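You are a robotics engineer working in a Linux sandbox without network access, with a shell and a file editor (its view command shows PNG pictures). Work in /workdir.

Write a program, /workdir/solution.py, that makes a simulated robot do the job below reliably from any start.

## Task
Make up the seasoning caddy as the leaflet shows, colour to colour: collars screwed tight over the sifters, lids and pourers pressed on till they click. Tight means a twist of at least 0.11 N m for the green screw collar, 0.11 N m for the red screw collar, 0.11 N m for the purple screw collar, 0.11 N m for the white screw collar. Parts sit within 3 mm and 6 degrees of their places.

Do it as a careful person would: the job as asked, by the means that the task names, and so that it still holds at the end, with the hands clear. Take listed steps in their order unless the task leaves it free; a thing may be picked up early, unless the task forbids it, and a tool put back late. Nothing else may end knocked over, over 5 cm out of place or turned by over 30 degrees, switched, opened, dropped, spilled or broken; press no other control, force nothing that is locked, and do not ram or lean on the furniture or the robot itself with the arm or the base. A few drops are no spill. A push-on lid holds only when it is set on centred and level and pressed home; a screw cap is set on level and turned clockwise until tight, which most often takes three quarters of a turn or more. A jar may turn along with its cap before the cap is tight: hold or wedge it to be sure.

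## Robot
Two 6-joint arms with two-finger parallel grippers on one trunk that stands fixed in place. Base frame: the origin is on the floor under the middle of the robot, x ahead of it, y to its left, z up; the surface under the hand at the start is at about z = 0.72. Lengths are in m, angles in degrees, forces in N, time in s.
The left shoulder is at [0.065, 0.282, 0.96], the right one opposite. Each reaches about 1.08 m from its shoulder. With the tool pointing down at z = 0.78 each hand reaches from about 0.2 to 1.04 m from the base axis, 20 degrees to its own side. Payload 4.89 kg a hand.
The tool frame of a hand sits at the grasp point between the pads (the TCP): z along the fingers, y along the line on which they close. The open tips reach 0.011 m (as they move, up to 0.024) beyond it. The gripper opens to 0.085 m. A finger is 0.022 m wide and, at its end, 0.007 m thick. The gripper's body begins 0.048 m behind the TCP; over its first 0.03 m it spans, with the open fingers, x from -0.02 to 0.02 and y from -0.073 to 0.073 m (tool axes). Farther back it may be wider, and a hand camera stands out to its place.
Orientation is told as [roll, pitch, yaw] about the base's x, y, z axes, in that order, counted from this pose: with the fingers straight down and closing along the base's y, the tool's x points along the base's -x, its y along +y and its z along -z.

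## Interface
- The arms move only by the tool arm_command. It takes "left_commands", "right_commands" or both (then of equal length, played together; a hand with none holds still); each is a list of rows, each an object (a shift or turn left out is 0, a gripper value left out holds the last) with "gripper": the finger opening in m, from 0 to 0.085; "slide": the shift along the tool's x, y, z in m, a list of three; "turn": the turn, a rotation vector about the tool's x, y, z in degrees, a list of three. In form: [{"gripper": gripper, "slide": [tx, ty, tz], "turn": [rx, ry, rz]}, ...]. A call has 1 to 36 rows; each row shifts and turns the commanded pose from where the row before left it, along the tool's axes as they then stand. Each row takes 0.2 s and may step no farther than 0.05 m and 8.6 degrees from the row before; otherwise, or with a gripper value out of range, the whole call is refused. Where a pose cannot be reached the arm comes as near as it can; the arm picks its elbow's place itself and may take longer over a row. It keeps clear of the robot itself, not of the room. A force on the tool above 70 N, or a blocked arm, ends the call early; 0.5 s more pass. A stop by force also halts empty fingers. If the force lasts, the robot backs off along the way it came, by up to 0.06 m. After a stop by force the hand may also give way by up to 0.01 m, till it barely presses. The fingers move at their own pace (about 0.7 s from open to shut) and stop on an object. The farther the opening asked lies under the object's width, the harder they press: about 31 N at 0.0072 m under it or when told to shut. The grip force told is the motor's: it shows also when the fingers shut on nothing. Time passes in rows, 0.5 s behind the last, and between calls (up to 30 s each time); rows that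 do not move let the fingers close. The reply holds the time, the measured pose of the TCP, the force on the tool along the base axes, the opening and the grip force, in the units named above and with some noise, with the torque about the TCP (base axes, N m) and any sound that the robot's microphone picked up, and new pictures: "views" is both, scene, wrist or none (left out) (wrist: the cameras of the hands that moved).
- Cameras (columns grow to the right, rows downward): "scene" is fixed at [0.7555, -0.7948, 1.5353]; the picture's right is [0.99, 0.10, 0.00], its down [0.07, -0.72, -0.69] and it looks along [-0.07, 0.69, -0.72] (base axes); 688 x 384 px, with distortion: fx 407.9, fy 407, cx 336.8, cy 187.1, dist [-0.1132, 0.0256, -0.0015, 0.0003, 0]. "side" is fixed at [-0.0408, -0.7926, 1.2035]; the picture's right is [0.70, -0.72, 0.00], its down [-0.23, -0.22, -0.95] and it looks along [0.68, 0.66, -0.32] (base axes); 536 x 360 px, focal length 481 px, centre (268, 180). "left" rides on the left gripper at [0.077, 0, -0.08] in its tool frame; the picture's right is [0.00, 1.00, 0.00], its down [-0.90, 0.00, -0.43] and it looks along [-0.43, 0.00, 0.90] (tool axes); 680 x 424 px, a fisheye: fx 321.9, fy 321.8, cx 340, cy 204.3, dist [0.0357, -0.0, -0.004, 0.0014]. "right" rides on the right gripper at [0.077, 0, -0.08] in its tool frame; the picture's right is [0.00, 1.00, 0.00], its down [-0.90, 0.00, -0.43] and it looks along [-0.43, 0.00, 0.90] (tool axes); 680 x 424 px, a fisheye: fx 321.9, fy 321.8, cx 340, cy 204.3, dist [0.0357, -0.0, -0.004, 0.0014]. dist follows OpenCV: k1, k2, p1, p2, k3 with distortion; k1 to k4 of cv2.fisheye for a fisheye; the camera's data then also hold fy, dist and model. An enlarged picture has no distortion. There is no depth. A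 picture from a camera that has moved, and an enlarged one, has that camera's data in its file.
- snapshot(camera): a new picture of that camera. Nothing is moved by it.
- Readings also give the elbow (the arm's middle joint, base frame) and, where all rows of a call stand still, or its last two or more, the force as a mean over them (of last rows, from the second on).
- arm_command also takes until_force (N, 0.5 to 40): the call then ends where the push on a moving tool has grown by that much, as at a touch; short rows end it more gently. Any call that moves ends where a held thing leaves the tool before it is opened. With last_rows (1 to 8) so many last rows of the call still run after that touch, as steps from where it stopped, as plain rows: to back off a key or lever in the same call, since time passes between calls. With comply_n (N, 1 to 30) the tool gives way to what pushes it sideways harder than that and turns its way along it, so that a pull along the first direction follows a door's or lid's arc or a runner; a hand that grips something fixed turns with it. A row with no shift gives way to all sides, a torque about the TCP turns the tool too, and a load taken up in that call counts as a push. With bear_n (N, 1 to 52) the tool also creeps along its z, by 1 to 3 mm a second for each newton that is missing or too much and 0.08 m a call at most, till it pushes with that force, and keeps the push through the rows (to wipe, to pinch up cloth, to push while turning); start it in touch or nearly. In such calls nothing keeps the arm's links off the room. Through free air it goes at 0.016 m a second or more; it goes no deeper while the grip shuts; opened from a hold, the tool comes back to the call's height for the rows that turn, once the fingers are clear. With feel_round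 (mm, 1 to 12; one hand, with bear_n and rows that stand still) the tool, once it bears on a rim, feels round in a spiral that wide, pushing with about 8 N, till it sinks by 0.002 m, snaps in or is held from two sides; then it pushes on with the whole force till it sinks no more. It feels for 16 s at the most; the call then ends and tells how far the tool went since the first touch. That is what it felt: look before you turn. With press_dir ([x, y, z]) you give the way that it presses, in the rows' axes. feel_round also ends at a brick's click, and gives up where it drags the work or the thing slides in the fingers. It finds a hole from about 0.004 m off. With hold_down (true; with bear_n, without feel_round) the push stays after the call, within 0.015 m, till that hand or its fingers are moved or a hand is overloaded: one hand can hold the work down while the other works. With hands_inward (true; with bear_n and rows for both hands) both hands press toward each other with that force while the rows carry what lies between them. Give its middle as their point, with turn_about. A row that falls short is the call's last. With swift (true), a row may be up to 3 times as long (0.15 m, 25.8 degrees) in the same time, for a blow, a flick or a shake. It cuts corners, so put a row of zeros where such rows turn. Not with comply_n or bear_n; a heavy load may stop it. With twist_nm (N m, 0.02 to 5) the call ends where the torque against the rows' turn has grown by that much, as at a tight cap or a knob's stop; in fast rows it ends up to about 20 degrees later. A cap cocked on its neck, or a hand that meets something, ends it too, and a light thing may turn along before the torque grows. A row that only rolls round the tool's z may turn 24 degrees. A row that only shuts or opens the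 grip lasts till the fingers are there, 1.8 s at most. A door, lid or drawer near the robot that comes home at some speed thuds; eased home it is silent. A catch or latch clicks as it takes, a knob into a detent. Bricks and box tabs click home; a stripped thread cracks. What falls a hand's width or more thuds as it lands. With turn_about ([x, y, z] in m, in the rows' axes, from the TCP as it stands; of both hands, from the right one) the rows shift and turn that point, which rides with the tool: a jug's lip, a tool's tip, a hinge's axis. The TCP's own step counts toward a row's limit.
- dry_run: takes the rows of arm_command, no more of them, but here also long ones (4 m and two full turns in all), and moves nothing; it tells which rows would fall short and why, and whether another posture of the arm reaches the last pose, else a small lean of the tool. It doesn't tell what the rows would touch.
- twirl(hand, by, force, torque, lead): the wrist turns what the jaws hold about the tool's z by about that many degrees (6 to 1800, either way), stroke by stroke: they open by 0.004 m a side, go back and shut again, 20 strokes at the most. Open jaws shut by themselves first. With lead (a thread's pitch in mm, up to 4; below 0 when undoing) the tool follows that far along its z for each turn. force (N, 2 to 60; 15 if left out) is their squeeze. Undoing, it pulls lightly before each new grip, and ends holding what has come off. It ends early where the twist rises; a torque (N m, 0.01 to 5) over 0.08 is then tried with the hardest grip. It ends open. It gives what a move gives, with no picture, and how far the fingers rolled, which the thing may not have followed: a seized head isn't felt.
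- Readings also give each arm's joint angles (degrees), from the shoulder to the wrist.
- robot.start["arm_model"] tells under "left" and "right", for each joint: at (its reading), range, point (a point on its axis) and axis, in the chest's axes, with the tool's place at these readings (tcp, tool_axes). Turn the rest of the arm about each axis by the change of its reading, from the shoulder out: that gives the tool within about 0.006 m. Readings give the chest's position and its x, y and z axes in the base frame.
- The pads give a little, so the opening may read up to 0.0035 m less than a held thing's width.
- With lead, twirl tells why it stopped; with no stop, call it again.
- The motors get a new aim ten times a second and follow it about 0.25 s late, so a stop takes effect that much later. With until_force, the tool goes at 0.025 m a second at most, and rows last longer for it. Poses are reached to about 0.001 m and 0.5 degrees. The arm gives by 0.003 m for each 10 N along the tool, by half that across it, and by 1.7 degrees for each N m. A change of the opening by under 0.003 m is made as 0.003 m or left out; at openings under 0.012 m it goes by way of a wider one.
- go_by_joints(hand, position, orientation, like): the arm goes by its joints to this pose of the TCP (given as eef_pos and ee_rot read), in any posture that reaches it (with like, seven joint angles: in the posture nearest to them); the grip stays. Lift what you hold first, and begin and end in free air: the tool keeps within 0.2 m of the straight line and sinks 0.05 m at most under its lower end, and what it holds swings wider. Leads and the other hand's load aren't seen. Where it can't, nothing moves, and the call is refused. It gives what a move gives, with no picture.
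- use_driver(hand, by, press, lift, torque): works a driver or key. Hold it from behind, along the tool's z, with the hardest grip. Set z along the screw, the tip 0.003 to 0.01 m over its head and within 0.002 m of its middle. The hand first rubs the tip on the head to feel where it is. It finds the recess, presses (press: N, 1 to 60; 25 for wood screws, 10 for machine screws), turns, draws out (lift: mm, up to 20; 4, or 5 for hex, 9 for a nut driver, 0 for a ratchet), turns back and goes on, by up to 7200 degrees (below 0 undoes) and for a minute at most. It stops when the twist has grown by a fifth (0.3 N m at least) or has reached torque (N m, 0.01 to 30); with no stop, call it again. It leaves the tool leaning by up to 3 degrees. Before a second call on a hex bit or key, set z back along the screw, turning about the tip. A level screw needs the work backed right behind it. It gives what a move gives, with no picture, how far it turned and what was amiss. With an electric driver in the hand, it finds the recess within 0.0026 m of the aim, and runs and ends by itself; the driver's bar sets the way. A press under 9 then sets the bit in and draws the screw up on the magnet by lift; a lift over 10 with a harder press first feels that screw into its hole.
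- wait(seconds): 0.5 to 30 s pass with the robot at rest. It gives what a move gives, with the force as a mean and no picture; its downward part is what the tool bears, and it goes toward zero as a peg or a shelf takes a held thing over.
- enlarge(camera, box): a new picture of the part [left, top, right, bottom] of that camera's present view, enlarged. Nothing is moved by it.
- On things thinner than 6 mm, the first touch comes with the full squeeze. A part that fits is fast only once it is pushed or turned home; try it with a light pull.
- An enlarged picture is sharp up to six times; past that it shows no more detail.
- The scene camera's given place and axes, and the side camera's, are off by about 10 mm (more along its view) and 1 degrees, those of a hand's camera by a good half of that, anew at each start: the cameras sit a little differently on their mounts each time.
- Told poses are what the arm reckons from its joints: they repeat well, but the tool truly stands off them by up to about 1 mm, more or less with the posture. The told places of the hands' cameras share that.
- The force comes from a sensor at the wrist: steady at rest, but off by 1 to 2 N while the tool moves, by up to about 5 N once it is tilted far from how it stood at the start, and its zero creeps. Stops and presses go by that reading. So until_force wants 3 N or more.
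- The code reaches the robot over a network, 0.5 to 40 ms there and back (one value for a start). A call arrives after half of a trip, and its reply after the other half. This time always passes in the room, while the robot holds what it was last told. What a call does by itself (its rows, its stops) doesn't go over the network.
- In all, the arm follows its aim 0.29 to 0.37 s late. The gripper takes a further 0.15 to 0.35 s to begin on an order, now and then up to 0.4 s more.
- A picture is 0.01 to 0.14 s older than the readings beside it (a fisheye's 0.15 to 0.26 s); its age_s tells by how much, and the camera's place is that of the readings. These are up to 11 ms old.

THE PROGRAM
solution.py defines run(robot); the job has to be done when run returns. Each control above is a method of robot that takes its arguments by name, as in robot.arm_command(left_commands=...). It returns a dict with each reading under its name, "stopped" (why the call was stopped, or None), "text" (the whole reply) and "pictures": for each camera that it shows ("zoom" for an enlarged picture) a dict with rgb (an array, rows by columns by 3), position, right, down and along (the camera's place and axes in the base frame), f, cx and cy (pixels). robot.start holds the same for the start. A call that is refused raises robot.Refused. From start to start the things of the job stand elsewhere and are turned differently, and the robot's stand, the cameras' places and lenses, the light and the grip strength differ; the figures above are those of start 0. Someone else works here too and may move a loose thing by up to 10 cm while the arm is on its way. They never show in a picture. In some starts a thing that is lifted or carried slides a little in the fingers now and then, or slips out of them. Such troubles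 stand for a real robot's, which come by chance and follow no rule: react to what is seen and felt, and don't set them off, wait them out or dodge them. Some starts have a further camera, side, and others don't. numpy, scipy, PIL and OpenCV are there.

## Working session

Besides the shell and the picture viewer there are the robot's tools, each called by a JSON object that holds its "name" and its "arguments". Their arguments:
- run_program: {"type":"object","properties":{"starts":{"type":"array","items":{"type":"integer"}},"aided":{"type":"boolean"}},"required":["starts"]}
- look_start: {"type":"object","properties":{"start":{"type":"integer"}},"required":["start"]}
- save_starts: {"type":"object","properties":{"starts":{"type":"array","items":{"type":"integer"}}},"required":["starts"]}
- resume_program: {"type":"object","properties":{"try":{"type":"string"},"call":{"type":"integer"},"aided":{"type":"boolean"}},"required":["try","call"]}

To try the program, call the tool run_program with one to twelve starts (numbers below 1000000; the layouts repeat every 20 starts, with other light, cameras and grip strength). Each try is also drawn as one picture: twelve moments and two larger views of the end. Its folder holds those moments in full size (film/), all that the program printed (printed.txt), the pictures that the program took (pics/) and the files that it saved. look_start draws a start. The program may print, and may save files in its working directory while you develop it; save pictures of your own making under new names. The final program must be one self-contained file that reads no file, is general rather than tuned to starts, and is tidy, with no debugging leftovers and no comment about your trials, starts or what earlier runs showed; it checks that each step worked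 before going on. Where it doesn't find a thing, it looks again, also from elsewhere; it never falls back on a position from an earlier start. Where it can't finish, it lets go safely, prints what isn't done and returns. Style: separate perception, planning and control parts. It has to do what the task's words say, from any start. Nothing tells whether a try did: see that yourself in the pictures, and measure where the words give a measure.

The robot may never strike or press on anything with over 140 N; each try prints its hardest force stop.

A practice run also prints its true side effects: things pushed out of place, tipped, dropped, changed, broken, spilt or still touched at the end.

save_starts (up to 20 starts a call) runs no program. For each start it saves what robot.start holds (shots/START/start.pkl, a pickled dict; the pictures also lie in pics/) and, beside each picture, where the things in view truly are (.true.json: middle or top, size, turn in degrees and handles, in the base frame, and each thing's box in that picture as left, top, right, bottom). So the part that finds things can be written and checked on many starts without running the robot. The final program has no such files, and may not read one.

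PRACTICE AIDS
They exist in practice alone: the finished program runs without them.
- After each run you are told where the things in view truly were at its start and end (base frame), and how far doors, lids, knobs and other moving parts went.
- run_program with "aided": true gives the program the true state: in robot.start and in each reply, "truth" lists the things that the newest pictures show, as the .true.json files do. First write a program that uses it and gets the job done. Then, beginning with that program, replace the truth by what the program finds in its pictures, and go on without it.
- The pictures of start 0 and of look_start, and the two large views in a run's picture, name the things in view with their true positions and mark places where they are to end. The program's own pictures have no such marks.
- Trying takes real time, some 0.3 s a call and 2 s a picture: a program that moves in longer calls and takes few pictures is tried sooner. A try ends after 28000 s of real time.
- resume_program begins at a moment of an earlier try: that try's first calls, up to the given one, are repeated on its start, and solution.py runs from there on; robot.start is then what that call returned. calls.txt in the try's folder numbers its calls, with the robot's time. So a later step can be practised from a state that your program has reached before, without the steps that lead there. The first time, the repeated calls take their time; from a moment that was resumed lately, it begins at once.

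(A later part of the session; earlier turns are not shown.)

```bash
cd /workdir; ls; wc -l src/*.py; cat src/00_head.py src/10_things.py src/20_views.py
```

```text
build.sh
dev
old
pics
runs
shots
solution.py
src
start0
trace.txt
v
    16 src/00_head.py
   247 src/10_things.py
   239 src/20_views.py
   148 src/30_caddy.py
   335 src/40_detect.py
   406 src/50_plan.py
   185 src/60_arm.py
    60 src/65_cell.py
   193 src/70_look.py
    90 src/75_handle.py
   189 src/80_seat.py
    98 src/90_job.py
  2206 total
"""Makes up the seasoning caddy in the leaflet's order.

Jars go into their pockets, then come sifters, screw collars and lids, then the cruets and their pourers.
The file has five parts: what the things look like, perception, planning, control, and the job itself.
Lengths are in metres and angles in radians unless a name or a robot call says otherwise.
"""
import copy
import itertools
import re
from dataclasses import dataclass, field

import cv2
import numpy as np
from scipy.optimize import least_squares, linear_sum_assignment
from scipy.spatial.transform import Rotation

# ======================================================================================================================
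# The things
# ======================================================================================================================

TABLE = 0.72
UP = np.array([0.0, 0.0, 1.0])
WORK_AREA = (0.18, -0.70, 1.02, 0.42)  # least x, least y, greatest x, greatest y

CADDY_HALF = (0.131, 0.089)
CADDY_HEIGHT = 0.038
POCKET_PITCH = (0.082, 0.041)
POCKET_HALF = 0.0253
POCKET_FLOOR = 0.010
TAG_ROW = 0.0785
TAG_HALF = (0.028, 0.007)
POCKETS = {"purple": (-1, 1), "brown": (0, 1), "white": (1, 1), "green": (-1, -1), "yellow": (0, -1), "red": (1, -1)}

LEAFLET_HALF_WIDTH = 0.21
LEAFLET_HEIGHT = 0.27
LEAFLET_LEAN = np.radians(30)
LEAFLET_DEPTH = 0.19  # from its lower edge to the wall that it stands against

SHAKER_COLOURS = ("white", "purple", "red", "green")
CRUET_COLOURS = ("brown", "yellow")
PAINT = {"white": (225, 225, 222), "purple": (105, 58, 150), "red": (200, 48, 42), "green": (60, 130, 54),
         "yellow": (226, 192, 45), "brown": (135, 84, 50), "oak": (180, 125, 75), "grey": (130, 130, 130)}

THREAD_PITCH = 0.003
THREAD_TRAVEL = 0.006  # from where a collar first rests on its jar to where it is tight
STEPS = ("jar", "sifter", "collar", "lid", "cruet", "pourer")
BASE_OF = {"sifter": "jar", "collar": "sifter", "lid": "collar", "pourer": "cruet"}
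SEAT_HEIGHTS = {"sifter": 0.078, "collar": -0.002, "lid": 0.016, "pourer": 0.112}  # of its foot over its base's foot


@dataclass(frozen=True)
class Shape:
    """A kind of part as it stands upright, measured from the middle of its foot.

    A contour is (square or not, height, half width, where it shows). SIDE edges show on the side toward the camera;
    so do TOP and FOOT edges, and all round from above or from below; UPPER and UNDER ones only from above or from
    below; an OUTLINE only against the background. The hull is made of rings given by the first three of these.
    """
    height: float
    radius: float
    contours: tuple
    hull: tuple
    band: tuple  # the heights between which its side is most plainly seen; on a bottle, those of the label
    colours: tuple
    attitudes: tuple  # in which it can rest on the table; the first is how it is laid out

    @property
    def square(self):
        return self.hull[0][0]


SIDE, TOP, FOOT, UPPER, UNDER, OUTLINE = range(6)
UPRIGHT, LYING, OVERTURNED = range(3)
POURER_CAP = 0.0204
SIFTER_PLUG = 0.0148
GLASS_CORNER = 0.0075
FILL_HALF = 0.0217
FILL_FOOT = (True, 0.004, FILL_HALF, FOOT)  # shows plainly only while a bottle lies on its side
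SHAPES = {
    "jar": Shape(0.086, 0.024,
                 ((False, 0.086, 0.0159, TOP), (False, 0.086, 0.0189, TOP), (True, 0.0618, FILL_HALF, TOP),
                  (True, 0.0561, 0.024, SIDE), (True, 0.034, 0.024, SIDE), (True, 0.0015, 0.024, FOOT)),
                 ((True, 0, 0.024), (True, 0.033, 0.024), (True, 0.066, 0.024), (False, 0.086, 0.0195)),
                 (0.034, 0.0561), SHAKER_COLOURS, (UPRIGHT, LYING)),
    "cruet": Shape(0.126, 0.024,
                   ((False, 0.126, 0.0075, TOP), (False, 0.1254, 0.0102, TOP), (False, 0.1118, 0.0135, TOP),
                    (True, 0.0795, FILL_HALF, TOP), (True, 0.0596, 0.024, SIDE), (True, 0.0375, 0.024, SIDE),
                    (True, 0.0012, 0.024, FOOT)),
                   ((True, 0, 0.024), (True, 0.045, 0.024), (True, 0.089, 0.024), (False, 0.126, 0.011)),
                   (0.0375, 0.0596), CRUET_COLOURS, (UPRIGHT, LYING)),
    "sifter": Shape(0.011, 0.019,
                    ((False, 0.0105, 0.01865, TOP), (False, 0.008, 0.01865, UNDER), (False, 0.0, 0.0138, UNDER)),
                    ((False, 0, SIFTER_PLUG), (False, 0.008, 0.0194), (False, 0.011, 0.0194)),
                    (0.008, 0.011), ("grey",), (UPRIGHT, OVERTURNED)),
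    "collar": Shape(0.022, 0.0235,
                    ((False, 0.022, 0.0145, UPPER), (False, 0.022, 0.01735, UPPER), (False, 0.0159, 0.02295, TOP),
                     (False, 0.0, 0.0232, FOOT), (False, 0.0, 0.0205, UNDER)),
                    ((False, 0, 0.024), (False, 0.016, 0.024), (False, 0.022, 0.0185)),
                    (0, 0.016), SHAKER_COLOURS, (UPRIGHT, LYING, OVERTURNED)),
    "lid": Shape(0.011, 0.0215,
                 ((False, 0.0109, 0.02055, TOP), (False, 0.0, 0.0216, FOOT), (False, 0.0, 0.0193, UNDER)),
                 ((False, 0, 0.022), (False, 0.011, 0.022)),
                 (0, 0.011), SHAKER_COLOURS, (UPRIGHT, LYING, OVERTURNED)),
    "pourer": Shape(0.0485, 0.014,
                    ((False, 0.0485, 0.0015, TOP), (False, 0.0485, 0.0024, OUTLINE), (False, POURER_CAP, 0.006, FOOT),
                     (False, POURER_CAP, 0.012, TOP), (False, 0.0177, 0.0141, OUTLINE), (False, 0.0002, 0.0141, FOOT),
                     (False, 0.0012, 0.0105, UNDER)),
                    ((False, 0, 0.0145), (False, POURER_CAP, 0.0145), (False, 0.0485, 0.003)),
                    (0, POURER_CAP), CRUET_COLOURS, (LYING, UPRIGHT)),
}
PAINTED_RINGS = {  # (height, radius) of circles on which a part shows its colour: upright, and overturned
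    "sifter": (((0.011, 0.0155), (0.011, 0.0165)), ((0, 0.005), (0, 0.01))),
    "collar": (((0.022, 0.016), (0.016, 0.021)), ((0, 0.022),)),
    "lid": (((0.011, 0.004), (0.011, 0.0115), (0.011, 0.017)), ((0, 0.02), (0.008, 0.004))),
}


def unit(v):
    return v / np.linalg.norm(v, axis=-1, keepdims=True)


def turn(axis, angle):
    """The rotation matrix about an axis, given by its letter or as a unit vector."""
    axis = np.eye(3)["xyz".index(axis)] if isinstance(axis, str) else axis
    return Rotation.from_rotvec(axis * angle).as_matrix()


def level_gap(a, b):
    """The distance between two points as seen from above."""
    return np.hypot(a[0] - b[0], a[1] - b[1])


def wrap(angle, period=2 * np.pi):
    return (angle + period / 2) % period - period / 2


@dataclass
class Pose:
    p: np.ndarray
    R: np.ndarray = field(default_factory=lambda: np.eye(3))

    @staticmethod
    def flat(x, y, z=TABLE, yaw=0.0):
        return Pose(np.array([x, y, z], float), turn("z", yaw))

    @property
    def yaw(self):
        return np.arctan2(-self.R[0, 1], self.R[1, 1])

    def __matmul__(self, other):
        return Pose(self.p + self.R @ other.p, self.R @ other.R)

    def inverse(self):
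        return Pose(-self.R.T @ self.p, self.R.T)

    def to_world(self, points):
        return np.asarray(points) @ self.R.T + self.p

    def to_local(self, points):
        return (np.asarray(points) - self.p) @ self.R

    def shifted(self, shift):
        return Pose(self.p + shift, self.R)

    def nudged(self, step):
        """Shifted by step[:3] and turned by step[3:], both along its own axes."""
        return self @ Pose(np.asarray(step[:3], float), Rotation.from_rotvec(step[3:6]).as_matrix())


@dataclass(eq=False)
class Thing:
    kind: str
    colour: str
    pose: Pose
    score: float = 0.0

    @property
    def shape(self):
        return SHAPES[self.kind]

    @property
    def attitude(self):
        return round(np.arccos(np.clip(self.pose.R[2, 2], -1, 1)) / (np.pi / 2))

    @property
    def heading(self):
        """The way in which the top of a lying part points."""
        return np.arctan2(self.pose.R[1, 2], self.pose.R[0, 2])

    @property
    def length(self):
        """From its foot to its top, not counting a spout."""
        return POURER_CAP if self.kind == "pourer" else self.shape.height

    @property
    def middle(self):
        return self.pose.to_world(UP * self.length / 2)

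    def outline(self):
        """Points all round the part, in rings from its foot to its top."""
        angles = np.radians(np.arange(22.5 / 2, 360, 22.5))
        circle = np.stack([np.cos(angles), np.sin(angles), 0 * angles], 1)
        square = np.array([(x, y, 0) for x in (-1, -0.5, 0, 0.5, 1) for y in (-1, -0.5, 0, 0.5, 1) if 1 in (abs(x), abs(y))])
        return self.pose.to_world(np.concatenate([(square if is_square else circle) * half + UP * height
                                                  for is_square, height, half in self.shape.hull]))

    def at(self, pose):
        return Thing(self.kind, self.colour, pose, self.score)

    def turned_round(self):
        """This part with its band in the same place and its top toward the other side."""
        return self.at(self.pose @ Pose(UP * sum(self.shape.band), turn("x", np.pi)))

    def resting(self, spot, R):
        """This part as it would rest on the table with its middle over the spot, turned to R."""
        turned = self.at(Pose(np.zeros(3), R))
        reach = (self.length / 2, self.shape.radius, self.length / 2)[turned.attitude]
        return self.at(Pose(np.append(spot, TABLE + reach) - turned.middle, R))

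    def settled(self):
        """The rotation nearest to its own in which the part can rest."""
        axis = self.pose.R[:, 2]
        level = (UP, turn("z", self.heading)[:, 0], -UP)[self.attitude]
        return Rotation.from_quat([*np.cross(axis, level), 1 + axis @ level]).as_matrix() @ self.pose.R

    def __str__(self):
        return self.kind if self.kind == "sifter" else f"{self.colour} {self.kind}"


def on_table(kind, attitude, spot, yaw, score):
    """A part of no colour as yet, resting with its middle over the spot."""
    R = turn("z", yaw) @ turn("y", attitude * np.pi / 2)
    return Thing(kind, "", Pose(np.zeros(3), R), score).resting(spot, R)


def pocket_pose(caddy, colour):
    column, row = POCKETS[colour]
    return caddy @ Pose(np.array([column * POCKET_PITCH[0], row * POCKET_PITCH[1], POCKET_FLOOR]))


CAMERA_IN_TOOL = Pose(np.array([0.077, 0.0, -0.08]), turn("y", np.radians(-25.5)) @ turn("z", np.pi / 2))
PALM = np.array([(-0.02, -0.04, -0.06), (0.02, 0.04, -0.048)])


def hand_boxes(opening):
    """The hand as boxes (low corner, high corner) in the tool frame; the first four are the fingers."""
    half = opening / 2
    tip = fingertip(opening)
    right = [((-0.011, half, tip - 0.032), (0.011, half + 0.009, tip)),
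             ((-0.014, half - 0.004, tip - 0.052), (0.014, half + 0.024, tip - 0.032)),
             ((-0.020, 0.0, -0.095), (0.020, max(half + 0.032, 0.066), tip - 0.048))]
    boxes = []
    for low, high in right:
        boxes += [(low, high), ((low[0], -high[1], low[2]), (high[0], -low[1], high[2]))]
    boxes += [((-0.056, -0.040, -0.21), (0.040, 0.040, -0.075)), ((0.040, -0.016, -0.125), (0.102, 0.016, -0.075))]
    return np.array(boxes)


def fingertip(opening):
    """How far the fingertips reach beyond the TCP: their linkage carries them forward as they close."""
    return np.sqrt(0.0575 ** 2 - (opening / 2 - 0.0057) ** 2) - 0.033


# ======================================================================================================================
# Perception: pictures and edge fitting
# ======================================================================================================================

class View:
    """An enlarged picture of a hand's camera, with the camera's pose and a mask of what the fingers hide."""

    def __init__(self, picture, hand, tool, opening):
        self.hand, self.tool, self.opening = hand, tool, opening
        self.rgb = picture["rgb"]
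        self.focus, self.centre = picture["f"], np.array([picture["cx"], picture["cy"]])
        self.camera = self.told = tool @ CAMERA_IN_TOOL
        self.smooth = cv2.GaussianBlur(self.rgb.astype(np.float32), (0, 0), 1.2)
        self.clear = self.finger_mask(0.010)

    def mounted(self, error):
        """This view with its camera moved on its mount by a shift and a turn along the tool's axes."""
        view = copy.copy(self)
        R = self.tool.R
        view.camera = Pose(self.told.p + R @ error[:3], Rotation.from_rotvec(R @ error[3:]).as_matrix() @ self.told.R)
        return view

    def calibrated(self, error):
        view = self.mounted(error)
        view.clear = view.finger_mask(0.0008)
        return view

    def finger_mask(self, margin):
        mask = np.ones(self.rgb.shape[:2], np.uint8)
        for low, high in [*hand_boxes(self.opening)[:4], PALM]:
            self.blank(mask, self.tool.to_world(list(itertools.product(*zip(low - margin, high + margin)))))
        mask[:3] = mask[-3:] = mask[:, :3] = mask[:, -3:] = 0
        return mask

    def blank(self, mask, points):
        cv2.fillConvexPoly(mask, cv2.convexHull(self.project(points).clip(-2e4, 2e4).astype(np.int32)), 0)

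    def without(self, things):
        """This view with whatever these things hide masked out."""
        view = copy.copy(self)
        view.clear = self.clear.copy()
        for thing in things:
            self.blank(view.clear, thing.outline())
        return view

    def project(self, points):
        local = self.camera.to_local(points)
        return self.focus * local[..., :2] / np.maximum(local[..., 2:], 1e-3) + self.centre

    def rays(self, pixels):
        slope = (np.asarray(pixels) - self.centre) / self.focus
        return unit(np.concatenate([slope, np.ones_like(slope[..., :1])], -1) @ self.camera.R.T)

    def colours(self, pixels):
        return cv2.remap(self.smooth, pixels.astype(np.float32), None, cv2.INTER_LINEAR, None, cv2.BORDER_REPLICATE)

    def sees(self, pixels):
        return cv2.remap(self.clear, pixels.astype(np.float32), None, cv2.INTER_NEAREST) > 0

    def pixels_per_metre(self, point):
        return self.focus / self.camera.to_local(point)[2]


@dataclass
class Edges:
    """Points on the edges of a model, their directions, and how much each one counts."""
    points: np.ndarray
    tangents: np.ndarray
    weights: np.ndarray

    @staticmethod
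    def joined(parts):
        return Edges(*(np.concatenate([getattr(part, name) for part in parts])
                       for name in ("points", "tangents", "weights")))

    def placed(self, pose):
        return Edges(pose.to_world(self.points), self.tangents @ pose.R.T, self.weights)


def line_edges(start, end, count):
    start, end = np.asarray(start, float), np.asarray(end, float)
    return Edges(np.linspace(start, end, count), np.tile(unit(end - start), (count, 1)), np.ones(count))


def rectangle_edges(middle, half_x, half_y, corner, count):
    sides = []
    for sign in (-1, 1):
        sides.append(line_edges((corner - half_x, sign * half_y, 0), (half_x - corner, sign * half_y, 0), count))
        sides.append(line_edges((sign * half_x, corner - half_y, 0), (sign * half_x, half_y - corner, 0), count))
    return Edges.joined(sides).placed(Pose(np.asarray(middle, float)))


def contour_edges(square, height, half):
    if square:
        return rectangle_edges(UP * height, half, half, 0.006, 14)
    angles = np.linspace(0, 2 * np.pi, 56, endpoint=False)
    outward = np.stack([np.cos(angles), np.sin(angles), 0 * angles], 1)
    return Edges(outward * half + UP * height, np.cross(UP, outward), np.ones(len(angles)))


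def flank_edges(eye, low, high, low_radius, high_radius):
    """The two outlines of a cone about the z axis, as seen from the eye."""
    lines = []
    for sign in (-1, 1):
        spread = np.arccos(min(1.0, low_radius / np.hypot(eye[0], eye[1])))
        angle = np.arctan2(eye[1], eye[0]) + sign * spread
        outward = np.array([np.cos(angle), np.sin(angle), 0])
        lines.append(line_edges(outward * low_radius + UP * low, outward * high_radius + UP * high, 14))
    return Edges.joined(lines)


def square_flanks(eye, low, high, half):
    """The left and right outlines of a square prism with rounded corners, as seen from the eye."""
    inset = half - GLASS_CORNER
    lines = []
    for corner in itertools.product((-inset, inset), (-inset, inset), (0,)):
        both = flank_edges(eye - corner, low, high, GLASS_CORNER, GLASS_CORNER).placed(Pose(np.array(corner)))
        lines += [(both.points[0], both.points[13]), (both.points[14], both.points[27])]
    bearings = [wrap(np.arctan2(*(foot - eye)[1::-1]) - np.arctan2(-eye[1], -eye[0])) for foot, _ in lines]
    return Edges.joined([line_edges(*lines[pick(bearings)], 14) for pick in (np.argmin, np.argmax)])


def showing(where, facing, from_above):
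    """Which points of a contour show, by how squarely the part's side faces the camera there."""
    if where == OUTLINE:
        return (facing < -0.08) & (facing > -0.7) if from_above else facing > 0.08
    all_round = where in ((TOP, UPPER) if from_above else (FOOT, UNDER))
    return all_round | ((facing > 0.08) & (where in (SIDE, TOP, FOOT)))


def spout_flanks(eye):
    """The outlines of a pourer's spout, as far as its cap does not hide them."""
    edges = flank_edges(eye, 0.032, 0.047, 0.0038, 0.0025)
    if eye[2] < POURER_CAP:
        crossing = eye + (edges.points - eye) * (POURER_CAP - eye[2]) / (edges.points[:, 2:] - eye[2])
        edges.weights *= np.hypot(*crossing[:, :2].T) > SHAPES["pourer"].radius
    return edges


def part_edges(kind, pose, view, above=-1.0):
    """The edges of a part that a view can show; contours lower than `above` are taken as hidden."""
    shape, eye = SHAPES[kind], pose.to_local(view.camera.p)
    lying = abs(pose.R[2, 2]) < 0.5
    parts = []
    for square, height, half, where in shape.contours + (FILL_FOOT,) * int(shape.square and lying):
        if height < above:
            continue
        edges = contour_edges(square, height, half)
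        outward = np.cross(edges.tangents, UP)
        outward *= np.sign((outward * edges.points).sum(1))[:, None]
        edges.weights = 1.0 * showing(where, (unit(eye - edges.points) * outward).sum(1), eye[2] > height)
        if half < 0.007:
            edges.weights *= np.sqrt(half / 0.014) * (eye[2] > 0.06) * (half * view.pixels_per_metre(pose.p) > 5)
        parts.append(edges)
    if shape.square and above < shape.band[0]:
        flanks = [square_flanks(eye, shape.band[0] + 0.001, shape.band[1] - 0.001, shape.radius + 0.0002)]
        if lying:
            flanks.append(square_flanks(eye, 0.008, shape.band[0] - 0.004, FILL_HALF))
        parts.append(Edges.joined(flanks))
        parts[-1].weights *= np.hypot(*eye[:2]) > 0.05
    if kind == "pourer":
        parts += [flank_edges(eye, 0.002, 0.016, 0.0141, 0.0141), spout_flanks(eye)]
    return Edges.joined(parts).placed(pose)


def caddy_edges():
    tags = [rectangle_edges((column * POCKET_PITCH[0], row * TAG_ROW, CADDY_HEIGHT + 0.0004), *TAG_HALF, 0.002, 9)
            for column, row in POCKETS.values()]
    return Edges.joined(tags + [rectangle_edges(UP * CADDY_HEIGHT, *CADDY_HALF, 0.004, 24)])


def nearest_edges(view, edges, reach):
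    """Searches across each projected model edge. Returns the picture's edge points, their normals and weights."""
    pixels = view.project(edges.points)
    along = unit(view.project(edges.points + 1e-4 * edges.tangents) - pixels + 1e-9)
    across = along[:, ::-1] * (1, -1)
    offsets = np.arange(-round(reach) - 2, round(reach) + 3.0)
    line = pixels[:, None] + offsets[:, None] * across[:, None]
    profile = sum(view.colours(line + step * along[:, None]) for step in (-2.5, 0, 2.5)) / 3
    slope = np.linalg.norm(profile[:, 2:] - profile[:, :-2], axis=2)
    before, here, after, offsets = slope[:, :-2], slope[:, 1:-1], slope[:, 2:], offsets[2:-2]
    peaks = here * (here >= before) * (here >= after)
    best = np.argmax(np.sqrt(peaks) * np.exp(-(offsets / reach) ** 2), axis=1)
    a, b, c, peak = (values[np.arange(len(best)), best] for values in (before, here, after, peaks))
    shift = offsets[best] + np.clip(0.5 * (a - c) / np.minimum(a - 2 * b + c, -1e-6), -0.5, 0.5)
    found = pixels + shift[:, None] * across
    counts = edges.weights * (view.sees(pixels[None]) & view.sees(found[None]))[0]
    return found, across, counts * peak ** 2 / (peak ** 2 + 16), counts


def align(scene, spreads, reaches):
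    """Finds the parameters, near zero by their spreads, at which the model's edges lie on the pictures' edges.

    scene(parameters) gives pairs of a view and the edges in it. The reaches, in metres, narrow the search step by
    step. Also returns the share of the model's visible edges that the pictures bear out.
    """
    spreads = np.asarray(spreads, float)
    free = np.flatnonzero(spreads)
    x = np.zeros(len(spreads))
    for reach in reaches:
        pairs = scene(x)
        scales = [view.pixels_per_metre(edges.points.mean(0)) for view, edges in pairs]
        spans = [float(np.clip(reach * scale, 2, 60)) for scale in scales]
        found, across, weights, counts = map(np.concatenate, zip(*(
            nearest_edges(view, edges, span) for (view, edges), span in zip(pairs, spans))))
        spans = np.repeat(spans, [len(edges.points) for _, edges in pairs])

        def gaps(parameters):
            pixels = np.concatenate([view.project(edges.points) for view, edges in scene(parameters)])
            return ((pixels - found) * across).sum(1) / (0.3 * spans)

        gap = gaps(x)
        slopes = np.stack([(gaps(x + 0.01 * step) - gap) / 0.01 for step in np.diag(spreads)[free]], 1)
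        step = np.zeros(len(free))
        for _ in range(6):
            trust = weights / (1 + (gap + slopes @ step) ** 2)
            step = -np.linalg.solve(slopes.T @ (trust[:, None] * slopes) + np.eye(len(free)),
                                    slopes.T @ (trust * gap) + x[free] / spreads[free])
        x[free] += step * spreads[free]
    borne_out = weights * (abs(gap + slopes @ step) < 1.5)
    return x, borne_out.sum() / max(counts.sum(), 30)


def best_alignment(scene, spreads, reaches, starts):
    """Like align, but where the fit is not good it begins again from these other parameters and keeps the best."""
    best = align(scene, spreads, reaches)
    for start in starts:
        if best[1] > 0.8:
            break
        x, quality = align(lambda x: scene(start + x), spreads, reaches)
        if quality > best[1] + 0.04:
            best = (start + x, quality)
    return best


def ring_of_starts(distance):
    return [distance * turn("z", angle)[:, 0] for angle in np.radians(np.arange(0, 360, 45))]
```

```bash
cd /workdir; cat src/30_caddy.py src/40_detect.py
```

```text
# ======================================================================================================================
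# Perception: the table as seen from above
# ======================================================================================================================

class Plan:
    """A grid over a part of the table on which pictures are laid out; columns run along x and rows along y."""

    def __init__(self, area, step):
        self.origin, self.step = np.array(area[:2], float), step
        xs, ys = (np.arange(area[i], area[i + 2], step, dtype=np.float32) for i in (0, 1))
        self.x, self.y = np.meshgrid(xs, ys)

    def layers(self, views, height):
        """For each view: the window of the grid that it covers, its picture there at this height, and where it holds."""
        for view in views:
            side = len(view.rgb)
            rays = view.rays(np.array([[0, 0], [side, 0], [0, side], [side, side]]))
            drop = view.camera.p[2] - TABLE - height
            corners = view.camera.p[:2] + rays[:, :2] * (drop / np.maximum(-rays[:, 2:], 0.2))
            low = np.maximum((corners.min(0) - self.origin) / self.step, 0).astype(int)
            high = np.minimum((corners.max(0) - self.origin) / self.step, self.x.shape[::-1]).astype(int)
            if (high - low).min() < 8:
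                continue
            window = np.s_[low[1]:high[1], low[0]:high[0]]
            x, y = self.x[window], self.y[window]
            pixels = view.project(np.dstack([x, y, np.full_like(x, TABLE + height)]))
            steep = np.hypot(x - view.camera.p[0], y - view.camera.p[1]) < 1.15 * drop
            yield window, view.colours(pixels), view.sees(pixels) & steep

    def mean(self, views, height, measure):
        """The mean over the views of measure(picture), and the number of views behind each cell."""
        total, count = None, np.zeros(self.x.shape, np.float32)
        for window, picture, valid in self.layers(views, height):
            values = measure(picture)
            if total is None:
                total = np.zeros(self.x.shape + values.shape[2:], np.float32)
            total[window] += values * valid[..., None]
            count[window] += valid
        return total / np.maximum(count, 1)[..., None], count

    def place(self, row, column):
        return float(self.x[row, column]), float(self.y[row, column])


def around(point, reach):
    return point[0] - reach, point[1] - reach, point[0] + reach, point[1] + reach


def tint(rgb):
    """Redness, yellowness and lightness on a log scale, so that the first two hardly change with the light."""
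    red, green, blue = np.moveaxis(np.log(np.asarray(rgb, np.float32) + 12), -1, 0)
    return np.stack([red - green, (red + green) / 2 - blue, (red + green + blue) / 3], -1)


def table_tint(view):
    """The tint of the greyest half of a picture, which carries the camera's colour cast."""
    tints = tint(view.smooth[::8, ::8]).reshape(-1, 3)
    chroma = np.hypot(tints[:, 0], tints[:, 1])
    return np.median(tints[chroma <= np.median(chroma)], axis=0)


def caddy_template(yaw, step):
    """The caddy's tints from above with a rim of table round it, and the mask of that patch."""
    grid = np.arange(-round(0.17 / step), round(0.17 / step) + 1) * step
    x, y, _ = np.moveaxis(np.dstack([*np.meshgrid(grid, grid), np.zeros((len(grid),) * 2)]) @ turn("z", yaw), -1, 0)
    picture = np.full(x.shape + (3,), PAINT["grey"], np.float32)
    picture[(abs(x) < CADDY_HALF[0]) & (abs(y) < CADDY_HALF[1])] = PAINT["oak"]
    for colour, (column, row) in POCKETS.items():
        aside = abs(x - column * POCKET_PITCH[0])
        picture[(aside < POCKET_HALF) & (abs(y - row * POCKET_PITCH[1]) < POCKET_HALF)] = 0.5 * np.array(PAINT[colour])
        picture[(aside < TAG_HALF[0]) & (abs(y - row * TAG_ROW) < TAG_HALF[1])] = PAINT[colour]
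    mask = (abs(x) < CADDY_HALF[0] + 0.012) & (abs(y) < CADDY_HALF[1] + 0.012)
    tints = tint(picture)
    tints = (tints - tints[mask].mean(0)) * mask[..., None] * (1, 1, 0.5)
    return (tints / np.linalg.norm(tints)).astype(np.float32), mask.astype(np.float32)


def match_caddy(views, area, yaws, step):
    """The caddy's rough pose by its colours, and the correlation of the match."""
    plan = Plan(area, step)
    tints, count = plan.mean(views, CADDY_HEIGHT, tint)
    tints = (tints - np.median(tints[count > 0], axis=0)) * (count > 0)[..., None] * np.float32((1, 1, 0.5))
    best = (-1.0, None)
    for yaw in yaws:
        template, mask = caddy_template(yaw, step)
        product = sum(cv2.filter2D(tints[..., c], -1, template[..., c], borderType=0) for c in range(3))
        sums = cv2.filter2D(tints, -1, mask, borderType=0)
        power = cv2.filter2D((tints ** 2).sum(2), -1, mask, borderType=0) - (sums ** 2).sum(2) / mask.sum()
        score = product / np.sqrt(np.maximum(power, 0.02 * mask.sum()))
        cell = np.unravel_index(score.argmax(), score.shape)
        if score[cell] > best[0]:
            best = (float(score[cell]), Pose.flat(*plan.place(*cell), yaw=yaw))
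    return best[1], best[0]


def search_caddy(views):
    rough, _ = match_caddy(views, WORK_AREA, np.radians(np.arange(0, 360, 6)), 0.004)
    return match_caddy(views, around(rough.p, 0.19), rough.yaw + np.radians(np.arange(-5, 6)), 0.002)


def fit_caddy(views, guess):
    """The caddy's exact pose from the edges of its top and its name tags."""
    edges = caddy_edges()
    step, quality = align(lambda x: [(view, edges.placed(guess.nudged(x))) for view in views],
                          (0.005, 0.005, 0, 0, 0, 0.03), (0.004, 0.003, 0.002, 0.001, 0.001))
    return guess.nudged(step), quality


MOUNT_SPREADS = np.array([0.02, 0.02, 0, 0, 0, 0.05, 0.008, 0.008, 0.008, 0.012, 0.012, 0.012])


def mounted_scene(views, caddy, x):
    """The caddy's edges, nudged by x[:6], in views whose camera is moved on its mount by x[6:]."""
    placed = caddy_edges().placed(caddy.nudged(x[:6]))
    return [(view.mounted(x[6:]), placed) for view in views]


def caddy_in_picture(view, caddy):
    """The caddy's edges, placed so that they fit one view however its camera may be off."""
    rough, _ = match_caddy([view], around(caddy.p, 0.19), caddy.yaw + np.radians(np.arange(-4, 5)), 0.002)
    toward_eye = rough.R.T @ unit(view.camera.p - rough.p)
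    starts = [np.append(distance * toward_eye, np.zeros(3)) for distance in (0.008, -0.008, 0.016, -0.016, 0.024, -0.024)]
    edges = caddy_edges()
    x, _ = best_alignment(lambda x: [(view, edges.placed(rough.nudged(x)))], (0.005, 0.005, 0.008, 0.01, 0.01, 0.02),
                          (0.004, 0.003, 0.003, 0.002, 0.002, 0.001, 0.001), starts)
    return edges.placed(rough.nudged(x))


def rough_mount(views, caddy):
    """Roughly how a hand's camera sits on its mount, and the caddy's pose, from views that each show all of it."""
    seen = [view.project(caddy_in_picture(view, caddy).points[::16]) for view in views]

    def misfit(scaled):
        pairs = mounted_scene(views, caddy, scaled * MOUNT_SPREADS)
        gaps = [view.project(placed.points[::16]) - pixels for (view, placed), pixels in zip(pairs, seen)]
        return np.concatenate([np.ravel(gaps) / 2, scaled])

    x = least_squares(misfit, np.zeros(len(MOUNT_SPREADS)), loss="soft_l1").x * MOUNT_SPREADS
    return x[6:], caddy.nudged(x[:6])


def exact_mount(views, error, caddy):
    """Refines a mount's error and the caddy's pose by the caddy's edges. Also returns the quality of the fit."""
    start = np.concatenate([np.zeros(6), error])
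    x, quality = align(lambda x: mounted_scene(views, caddy, start + x), MOUNT_SPREADS, (0.003, 0.002, 0.0015, 0.0015))
    return error + x[6:], caddy.nudged(x[:6]), quality


# ======================================================================================================================
# Perception: finding the parts
# ======================================================================================================================

AS_LAID_OUT = [(kind, SHAPES[kind].attitudes[0]) for kind in STEPS]


def after_a_fall(fallen):
    """The kinds and attitudes to look for where a part of this kind may have fallen; one bottle can fell another."""
    return AS_LAID_OUT + [(kind, attitude) for kind, shape in SHAPES.items() for attitude in shape.attitudes[1:]
                          if kind == fallen or (shape.square and SHAPES[fallen].square)]


def edge_field(picture):
    """Sharp edges as (cos, sin) of twice their normal's angle and a strength, all between -1 and 1."""
    logs = np.log(picture + 20)
    along_x, along_y = (cv2.Sobel(logs, -1, *order, scale=1 / 8) for order in ((1, 0), (0, 1)))
    xx, yy, xy = ((a * b) @ np.ones(3, np.float32) for a, b in ((along_x,) * 2, (along_y,) * 2, (along_x, along_y)))
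    power = xx + yy
    floor = 0.0012 + 0.7 * cv2.GaussianBlur(power, (0, 0), 3)
    return np.dstack([xx - yy, 2 * xy, power]) / (power + floor)[..., None]


def outline_match(edge_map, edges, step):
    """How well the edges, taken as flat, lie on the edge field when they are put at each cell."""
    size = int(np.abs(edges.points[:, :2]).max() / step) + 3
    angles = 2 * np.arctan2(edges.tangents[:, 0], -edges.tangents[:, 1])
    columns, rows = np.round(edges.points[:, :2] / step + size).astype(int).T
    score = 0
    for channel, values in enumerate((np.cos(angles), np.sin(angles))):
        kernel = np.zeros((2 * size + 1,) * 2, np.float32)
        np.add.at(kernel, (rows, columns), values / len(values))
        score = score + cv2.filter2D(edge_map[..., channel], -1, kernel, borderType=0)
    return score


def peaks(score, least, spacing):
    tops = (score >= least) & (score == cv2.dilate(score, np.ones((spacing, spacing))))
    return sorted(zip(*np.nonzero(tops)), key=lambda cell: -score[cell])


def standing_outline(kind, attitude):
    """What shows all round an upright or overturned part from above: layers of (height, flat edges, weight, yaws)."""
    shape = SHAPES[kind]
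    shown = (TOP, UPPER, OUTLINE) if attitude == UPRIGHT else (FOOT, UNDER)
    contours = [contour[:3] for contour in shape.contours if contour[3] in shown and contour[2] > 0.007]
    ring_weight = (0.4 if shape.square else 1) / sum(not square for square, _, _ in contours)
    return [(height if attitude == UPRIGHT else shape.height - height, contour_edges(square, 0, half),
             0.6 if square else ring_weight, np.radians(np.arange(0, 90 if square else 1, 6)))
            for square, height, half in contours]


def lying_outline(kind):
    """Such layers for a part on its side, round its middle and with its top toward x."""
    shape, yaws = SHAPES[kind], np.radians(np.arange(0, 360, 10))
    radius = shape.radius
    if kind == "pourer":
        cap = rectangle_edges((0, 0, 0), POURER_CAP / 2, radius, 0.002, 12)
        spout = [line_edges((0.017, side * 0.0042, 0), (0.037, side * 0.0025, 0), 10) for side in (-1, 1)]
        return [(radius, Edges.joined([cap, *spout]), 1, yaws)]
    ends = np.subtract(shape.band, shape.height / 2)
    rims = [line_edges((x, -0.7 * radius, 0), (x, 0.7 * radius, 0), 20) for x in ends]
    flanks = [line_edges((ends[0], y, 0), (ends[1], y, 0), 10) for y in (-radius, radius)]
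    heights = (2 * radius, 1.8 * radius) if shape.square else (1.85 * radius, radius)
    return [(heights[0], Edges.joined(rims), 0.6, yaws), (heights[1], Edges.joined(flanks), 0.4, yaws)]


def propose(views, area, sought):
    """Rough poses at which the outlines of the sought kinds and attitudes show at their heights."""
    plan = Plan(area, 0.001)
    fields, proposals = {}, []
    for kind, attitude in sought:
        layers = lying_outline(kind) if attitude == LYING else standing_outline(kind, attitude)
        scores = np.float32(0)
        for height, edges, weight, yaws in layers:
            if height not in fields:
                fields[height] = plan.mean(views, height, edge_field)[0]
            scores = scores + weight * np.stack([
                outline_match(fields[height], edges.placed(Pose.flat(0, 0, 0, yaw)), plan.step) for yaw in yaws])
        score, best_yaw = scores.max(0), max((layer[3] for layer in layers), key=len)[scores.argmax(0)]
        if kind == "pourer":
            yellowness = cv2.blur(plan.mean(views, SHAPES[kind].radius, tint)[0][..., 1], (13, 13))
            score = score * (yellowness > np.median(yellowness) + 0.3)
        proposals += [on_table(kind, attitude, plan.place(*cell), best_yaw[cell], score[cell])
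                      for cell in peaks(score, 0.17 if attitude == LYING else 0.2, 21)[:30]]
    return proposals + [guess.turned_round() for guess in proposals if guess.attitude == LYING and guess.kind != "pourer"]


def best_views(views, point, count):
    """The views that show a point most nearly from above, with room round it."""
    ring = point + 0.025 * np.array([[0, 0, 0], [1, 0, 0], [-1, 0, 0], [0, 1, 0], [0, -1, 0]])
    seeing = [view for view in views if view.sees(view.project(ring)[None]).all()]
    return sorted(seeing, key=lambda view: np.linalg.norm(view.camera.p - point))[:count]


def fit_on_table(thing, views, reaches=(0.003, 0.002, 0.0015, 0.001), starts=()):
    """The thing slid and turned on its support until its edges fit the views, with the fit's quality as its score."""
    middle = thing.middle

    def pose(x):
        R = turn("z", x[2])
        return Pose(middle + (x[0], x[1], 0) + R @ (thing.pose.p - middle), R @ thing.pose.R)

    spreads = (0.005, 0.005, 0.1 * (thing.shape.square or thing.attitude == LYING))
    x, quality = best_alignment(lambda x: [(view, part_edges(thing.kind, pose(x), view)) for view in views],
                                spreads, reaches, starts)
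    return Thing(thing.kind, thing.colour, pose(x), quality)


def fit_seated(thing, view, above):
    """A seated part slid and turned until its edges, from this height on it upward, fit the view."""
    def pose(x):
        return thing.pose.nudged((x[0], x[1], 0, 0, 0, x[2]))

    spreads = (0.002, 0.002, 0.08 * (thing.shape.square and above < thing.shape.height / 2))
    x, quality = best_alignment(lambda x: [(view, part_edges(thing.kind, pose(x), view, above))], spreads,
                                (0.002, 0.0015, 0.001, 0.0007, 0.0005, 0.0005), ring_of_starts(0.0025))
    return Thing(thing.kind, thing.colour, pose(x), quality)


def paint_points(thing, view):
    """Points on a part, in the world, where the view shows its colour."""
    shape = thing.shape
    if not shape.square and thing.kind != "pourer" and thing.attitude != LYING:
        rings = PAINTED_RINGS[thing.kind][thing.attitude == OVERTURNED]
        return thing.pose.to_world(np.concatenate([contour_edges(False, *ring).points for ring in rings]))
    heights = np.linspace(0.038, 0.051, 5) if shape.square else np.linspace(0.003, min(thing.length - 0.003, 0.014), 5)
    band = Edges.joined([contour_edges(shape.square, height, shape.radius) for height in heights])
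    outward = np.cross(band.tangents, UP)
    outward *= np.sign((outward * band.points).sum(1))[:, None]
    facing = (unit(thing.pose.to_local(view.camera.p) - band.points) * outward).sum(1)
    return thing.pose.to_world(band.points[facing > 0.15])


def paint_of(thing, views):
    """A part's tint against the table's; None if the views do not show it."""
    samples = []
    for view in views:
        pixels = view.project(paint_points(thing, view))[None]
        if pixels.size and view.sees(pixels).sum() > 20:
            samples.append(tint(view.colours(pixels)[view.sees(pixels)]) - table_tint(view))
    return np.median(np.concatenate(samples), axis=0) if samples else None


def ring_tints(thing, view, radius):
    """The tints round a circle in the plane of whichever end of a part is up."""
    ring = contour_edges(False, thing.shape.height * (thing.attitude == UPRIGHT), radius)
    return tint(view.colours(view.project(thing.pose.to_world(ring.points))[None]))[0]


def ring_step(thing, views, inner, outer):
    """How much the tint changes between two such circles, all the way round and not only where a shadow ends."""
    steps = np.concatenate([ring_tints(thing, view, outer) - ring_tints(thing, view, inner) for view in views])
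    return np.linalg.norm(np.median(steps, axis=0))


def shows_sieve(thing, views):
    """Whether the lightness goes up and down twelve times round what would be a sifter's outer ring of holes."""
    waves = abs(np.fft.rfft([ring_tints(thing, view, 0.0115)[:, 2] for view in views])) / 28
    return (waves[:, 12] > 3 * (0.003 + np.sqrt((waves[:, [7, 8, 9, 15, 16, 17]] ** 2).mean(1)))).any()


def looks_hollow(thing, views):
    """Whether a lid shows a dark ring between its middle and its rim, as it does when it lies open end up."""
    return min(ring_step(thing, views, 0.011, 0.0165), ring_step(thing, views, 0.0165, 0.0197)) > 0.12


def filled_at_foot(thing, views):
    """Whether a lying bottle shows its contents toward the end that is taken for its foot, and not toward the other."""
    spots = thing.pose.to_world(np.outer((0.012, sum(thing.shape.band) - 0.012), UP)) + UP * 0.012
    foot, top = np.mean([tint(view.colours(view.project(spots)[None]))[0, :, 1] for view in views], axis=0)
    return foot > top + 0.05


def stands_out(thing, paint, view):
    """Whether a small part's colour ends round it, as that of a piece of wood would not."""
    pixels = view.project(thing.middle + contour_edges(False, 0, thing.shape.radius + 0.012).points)
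    gaps = (tint(view.colours(pixels[None]))[0] - table_tint(view) - paint)[:, :2]
    return np.mean(np.linalg.norm(gaps, axis=1) < 0.45 * np.hypot(*paint[:2])) < 0.15


def colour_name(paint, choices):
    """Which of the colours a tint is, or None."""
    chroma, hue = np.hypot(paint[0], paint[1]), np.arctan2(paint[1], paint[0])
    if "white" in choices and chroma < 0.17:
        return "white" if paint[2] > -0.1 else None
    gaps = {name: abs(wrap(hue - np.arctan2(*tint(PAINT[name])[1::-1]))) for name in choices if name != "white"}
    name = min(gaps, key=gaps.get)
    return name if chroma > 0.12 and gaps[name] < np.radians(28) else None


def has_its_marks(thing, paint, views):
    """Whether the views show what sets a part in this attitude apart from others of much the same outline."""
    chroma = np.hypot(*paint[:2])
    if thing.shape.square:
        return thing.attitude == UPRIGHT or filled_at_foot(thing, views)
    if thing.kind == "pourer":
        return chroma > 0.3 and any(stands_out(thing, paint, view) for view in views)
    if thing.attitude == LYING:
        return chroma > 0.3 or paint[2] > 0.15
    if (chroma < 0.17 and shows_sieve(thing, views)) != ((thing.kind, thing.attitude) == ("sifter", UPRIGHT)):
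        return False
    if thing.kind == "sifter":
        return chroma < 0.17
    if thing.kind == "collar":
        return ring_step(thing, views, 0.004, 0.016 if thing.attitude == UPRIGHT else 0.022) > 0.25
    return looks_hollow(thing, views) == (thing.attitude == OVERTURNED)


def identify(thing, views):
    """Names the colour of a fitted part; None where the pictures do not show such a part after all."""
    paint = paint_of(thing, views)
    if paint is None or not has_its_marks(thing, paint, views):
        return None
    return "grey" if thing.kind == "sifter" else colour_name(paint, thing.shape.colours)


def least_fit(thing):
    """The quality of a fit from which on a close view bears a part out; glass and undersides show fewer edges."""
    return 0.35 if thing.shape.square or thing.attitude not in (UPRIGHT, thing.shape.attitudes[0]) else 0.45


def looks_like(thing, view):
    """Whether a close view, with the hand's shadow in it, leaves a part's colour and marks as they were seen before."""
    paint = paint_of(thing, [view])
    if paint is None:
        return True
    if (thing.kind, thing.attitude) == ("sifter", UPRIGHT):
        return shows_sieve(thing, [view])
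    if (thing.kind, thing.attitude) == ("lid", UPRIGHT) and looks_hollow(thing, [view]):
        return False
    if thing.colour in ("white", "grey"):
        return np.hypot(*paint[:2]) < 0.25
    return colour_name(paint, [name for name in thing.shape.colours if name != "white"]) == thing.colour


def detect(views, area, sought, ruled_out):
    """The parts of the sought kinds and attitudes within the area, surest first. ruled_out(point) bars a place."""
    found = []
    for guess in sorted(propose(views, area, sought), key=lambda guess: -guess.score):
        seeing = best_views(views, guess.middle, 5)
        if not seeing or ruled_out(guess.middle):
            continue
        if any(other.score > guess.score + 0.85 and level_gap(guess.middle, other.middle) < 0.03 for other in found):
            continue
        thing = fit_on_table(guess, seeing)
        if thing.score < 0.55 and identify(thing, seeing):
            thing = fit_on_table(guess, seeing, starts=ring_of_starts(0.004))
        thing.colour = identify(thing, seeing) if thing.score > 0.25 else None
        if thing.colour:
            quality = np.median([fit_on_table(thing, [view], (0.002, 0.0015, 0.001)).score for view in seeing[:3]])
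            thing.score = guess.score + quality
            if quality > 0.38 and thing.score > 0.68:
                found.append(thing)
    kept = []
    for thing in sorted(found, key=lambda thing: -thing.score):
        if all(level_gap(thing.middle, other.middle) > 0.9 * (thing.shape.radius + other.shape.radius) for other in kept):
            kept.append(thing)
    return kept


def leaflet_edges():
    half, top = LEAFLET_HALF_WIDTH, np.array([np.tan(LEAFLET_LEAN), 0, 1]) * LEAFLET_HEIGHT
    sides = [line_edges((0, side, 0) + 0.05 * top, (0, side, 0) + 0.5 * top, 20) for side in (-half, half)]
    return Edges.joined(sides + [line_edges((0, 0.01 - half, 0), (0, half - 0.01, 0), 40)])


def find_leaflet(views, caddy):
    """The middle of the leaflet's lower edge, with x toward its back, and the quality of the fit.

    That edge shows as a long step up to white with print behind it, somewhere beyond the caddy.
    """
    def step_up(picture):
        light = np.pad(tint(picture)[..., 2:], ((0, 0), (3, 2), (0, 0)), mode="edge")
        return np.clip(light[:, 5:] - light[:, :-5], 0, 0.4)

    plan = Plan(WORK_AREA, 0.002)
    printed = cv2.blur(plan.mean(views, 0.03, edge_field)[0][..., 2], (25, 1))
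    evidence = plan.mean(views, 0.004, step_up)[0][..., 0] * np.minimum(np.pad(printed, ((0, 0), (0, 22)))[:, 22:], 0.2)
    evidence *= plan.x > caddy.p[0] + CADDY_HALF[1]
    along = np.arange(-135, 136)
    yaws = np.radians(np.arange(-20, 20.1, 0.5))
    score, best_yaw = np.zeros_like(evidence), np.zeros_like(evidence)
    for yaw in yaws:
        kernel = np.zeros((len(along),) * 2, np.float32)
        rows, columns = (np.round(along * factor).astype(int) + 135 for factor in (np.cos(yaw), -np.sin(yaw)))
        kernel[rows, columns] = np.where(abs(along) * plan.step < LEAFLET_HALF_WIDTH, 1, -1)
        here = cv2.filter2D(evidence, -1, kernel, borderType=0)
        best_yaw[here > score] = yaw
        score = np.maximum(score, here)
    fits = []
    for cell in peaks(score, 0.4 * score.max(), 21)[:4]:
        guess = Pose.flat(*plan.place(*cell), yaw=best_yaw[cell])
        near = sorted(views, key=lambda view: np.linalg.norm(view.camera.p - guess.p))[:8]
        x, quality = align(lambda x: [(view, leaflet_edges().placed(guess.nudged(x))) for view in near],
                           (0.005, 0.02, 0, 0, 0, 0.02), (0.02, 0.015, 0.01, 0.006, 0.004, 0.003))
        fits.append((guess.nudged(x), quality))
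    return max(fits, key=lambda fit: fit[1])


def bare_table(views, area):
    """A plan of the area, and for each cell how far it is from anything that is not seen as smooth table."""
    plan = Plan(area, 0.002)
    edges, count = plan.mean(views, 0.005, edge_field)
    busy = (cv2.blur(edges[..., 2], (3, 3)) > 0.22) | (count == 0)
    busy[[0, -1]] = busy[:, [0, -1]] = True
    return plan, cv2.distanceTransform((~busy).astype(np.uint8), cv2.DIST_L2, 5) * plan.step


def fit_in_hand(thing, view):
    """How a held part sits in the tool frame, sought near how it sat before, and the quality of the fit.

    One picture tells little about depth and tilt, so these are left as they were unless it shows a clear change.
    """
    grip = thing.pose
    pivot = Pose(grip.to_world(UP * np.clip(grip.to_local(np.zeros(3))[2], 0, thing.shape.height)))
    about_pivot = pivot.inverse() @ grip
    free = np.array([0.003, 0.001, 0.003, 0.01, 0.05, 0.01 * (thing.shape.square or abs(grip.R[2, 2]) < 0.9)])

    def held(x):
        return pivot.nudged(x) @ about_pivot

    def scene(x):
        return [(view, part_edges(thing.kind, view.tool @ held(x), view))]

    reaches = (0.002, 0.0015, 0.001, 0.0007, 0.0005)
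    steady = align(scene, free * (1, 1, 0, 0, 0, 1), reaches)
    slides = itertools.product((0, -0.003, 0.003), (0, 0.003, 0.007, -0.003), (0, -0.15, 0.15))
    starts = [np.array([along, 0, down, 0, tilt, 0]) for along, down, tilt in slides] if steady[1] < 0.7 else []
    best = best_alignment(scene, free, reaches, starts)
    slight = abs(best[0][2]) < 0.0012 and abs(best[0][4]) < np.radians(2.5)
    x, quality = steady if steady[1] > best[1] - (0.1 if slight else 0.0) else best
    return held(x), quality
```

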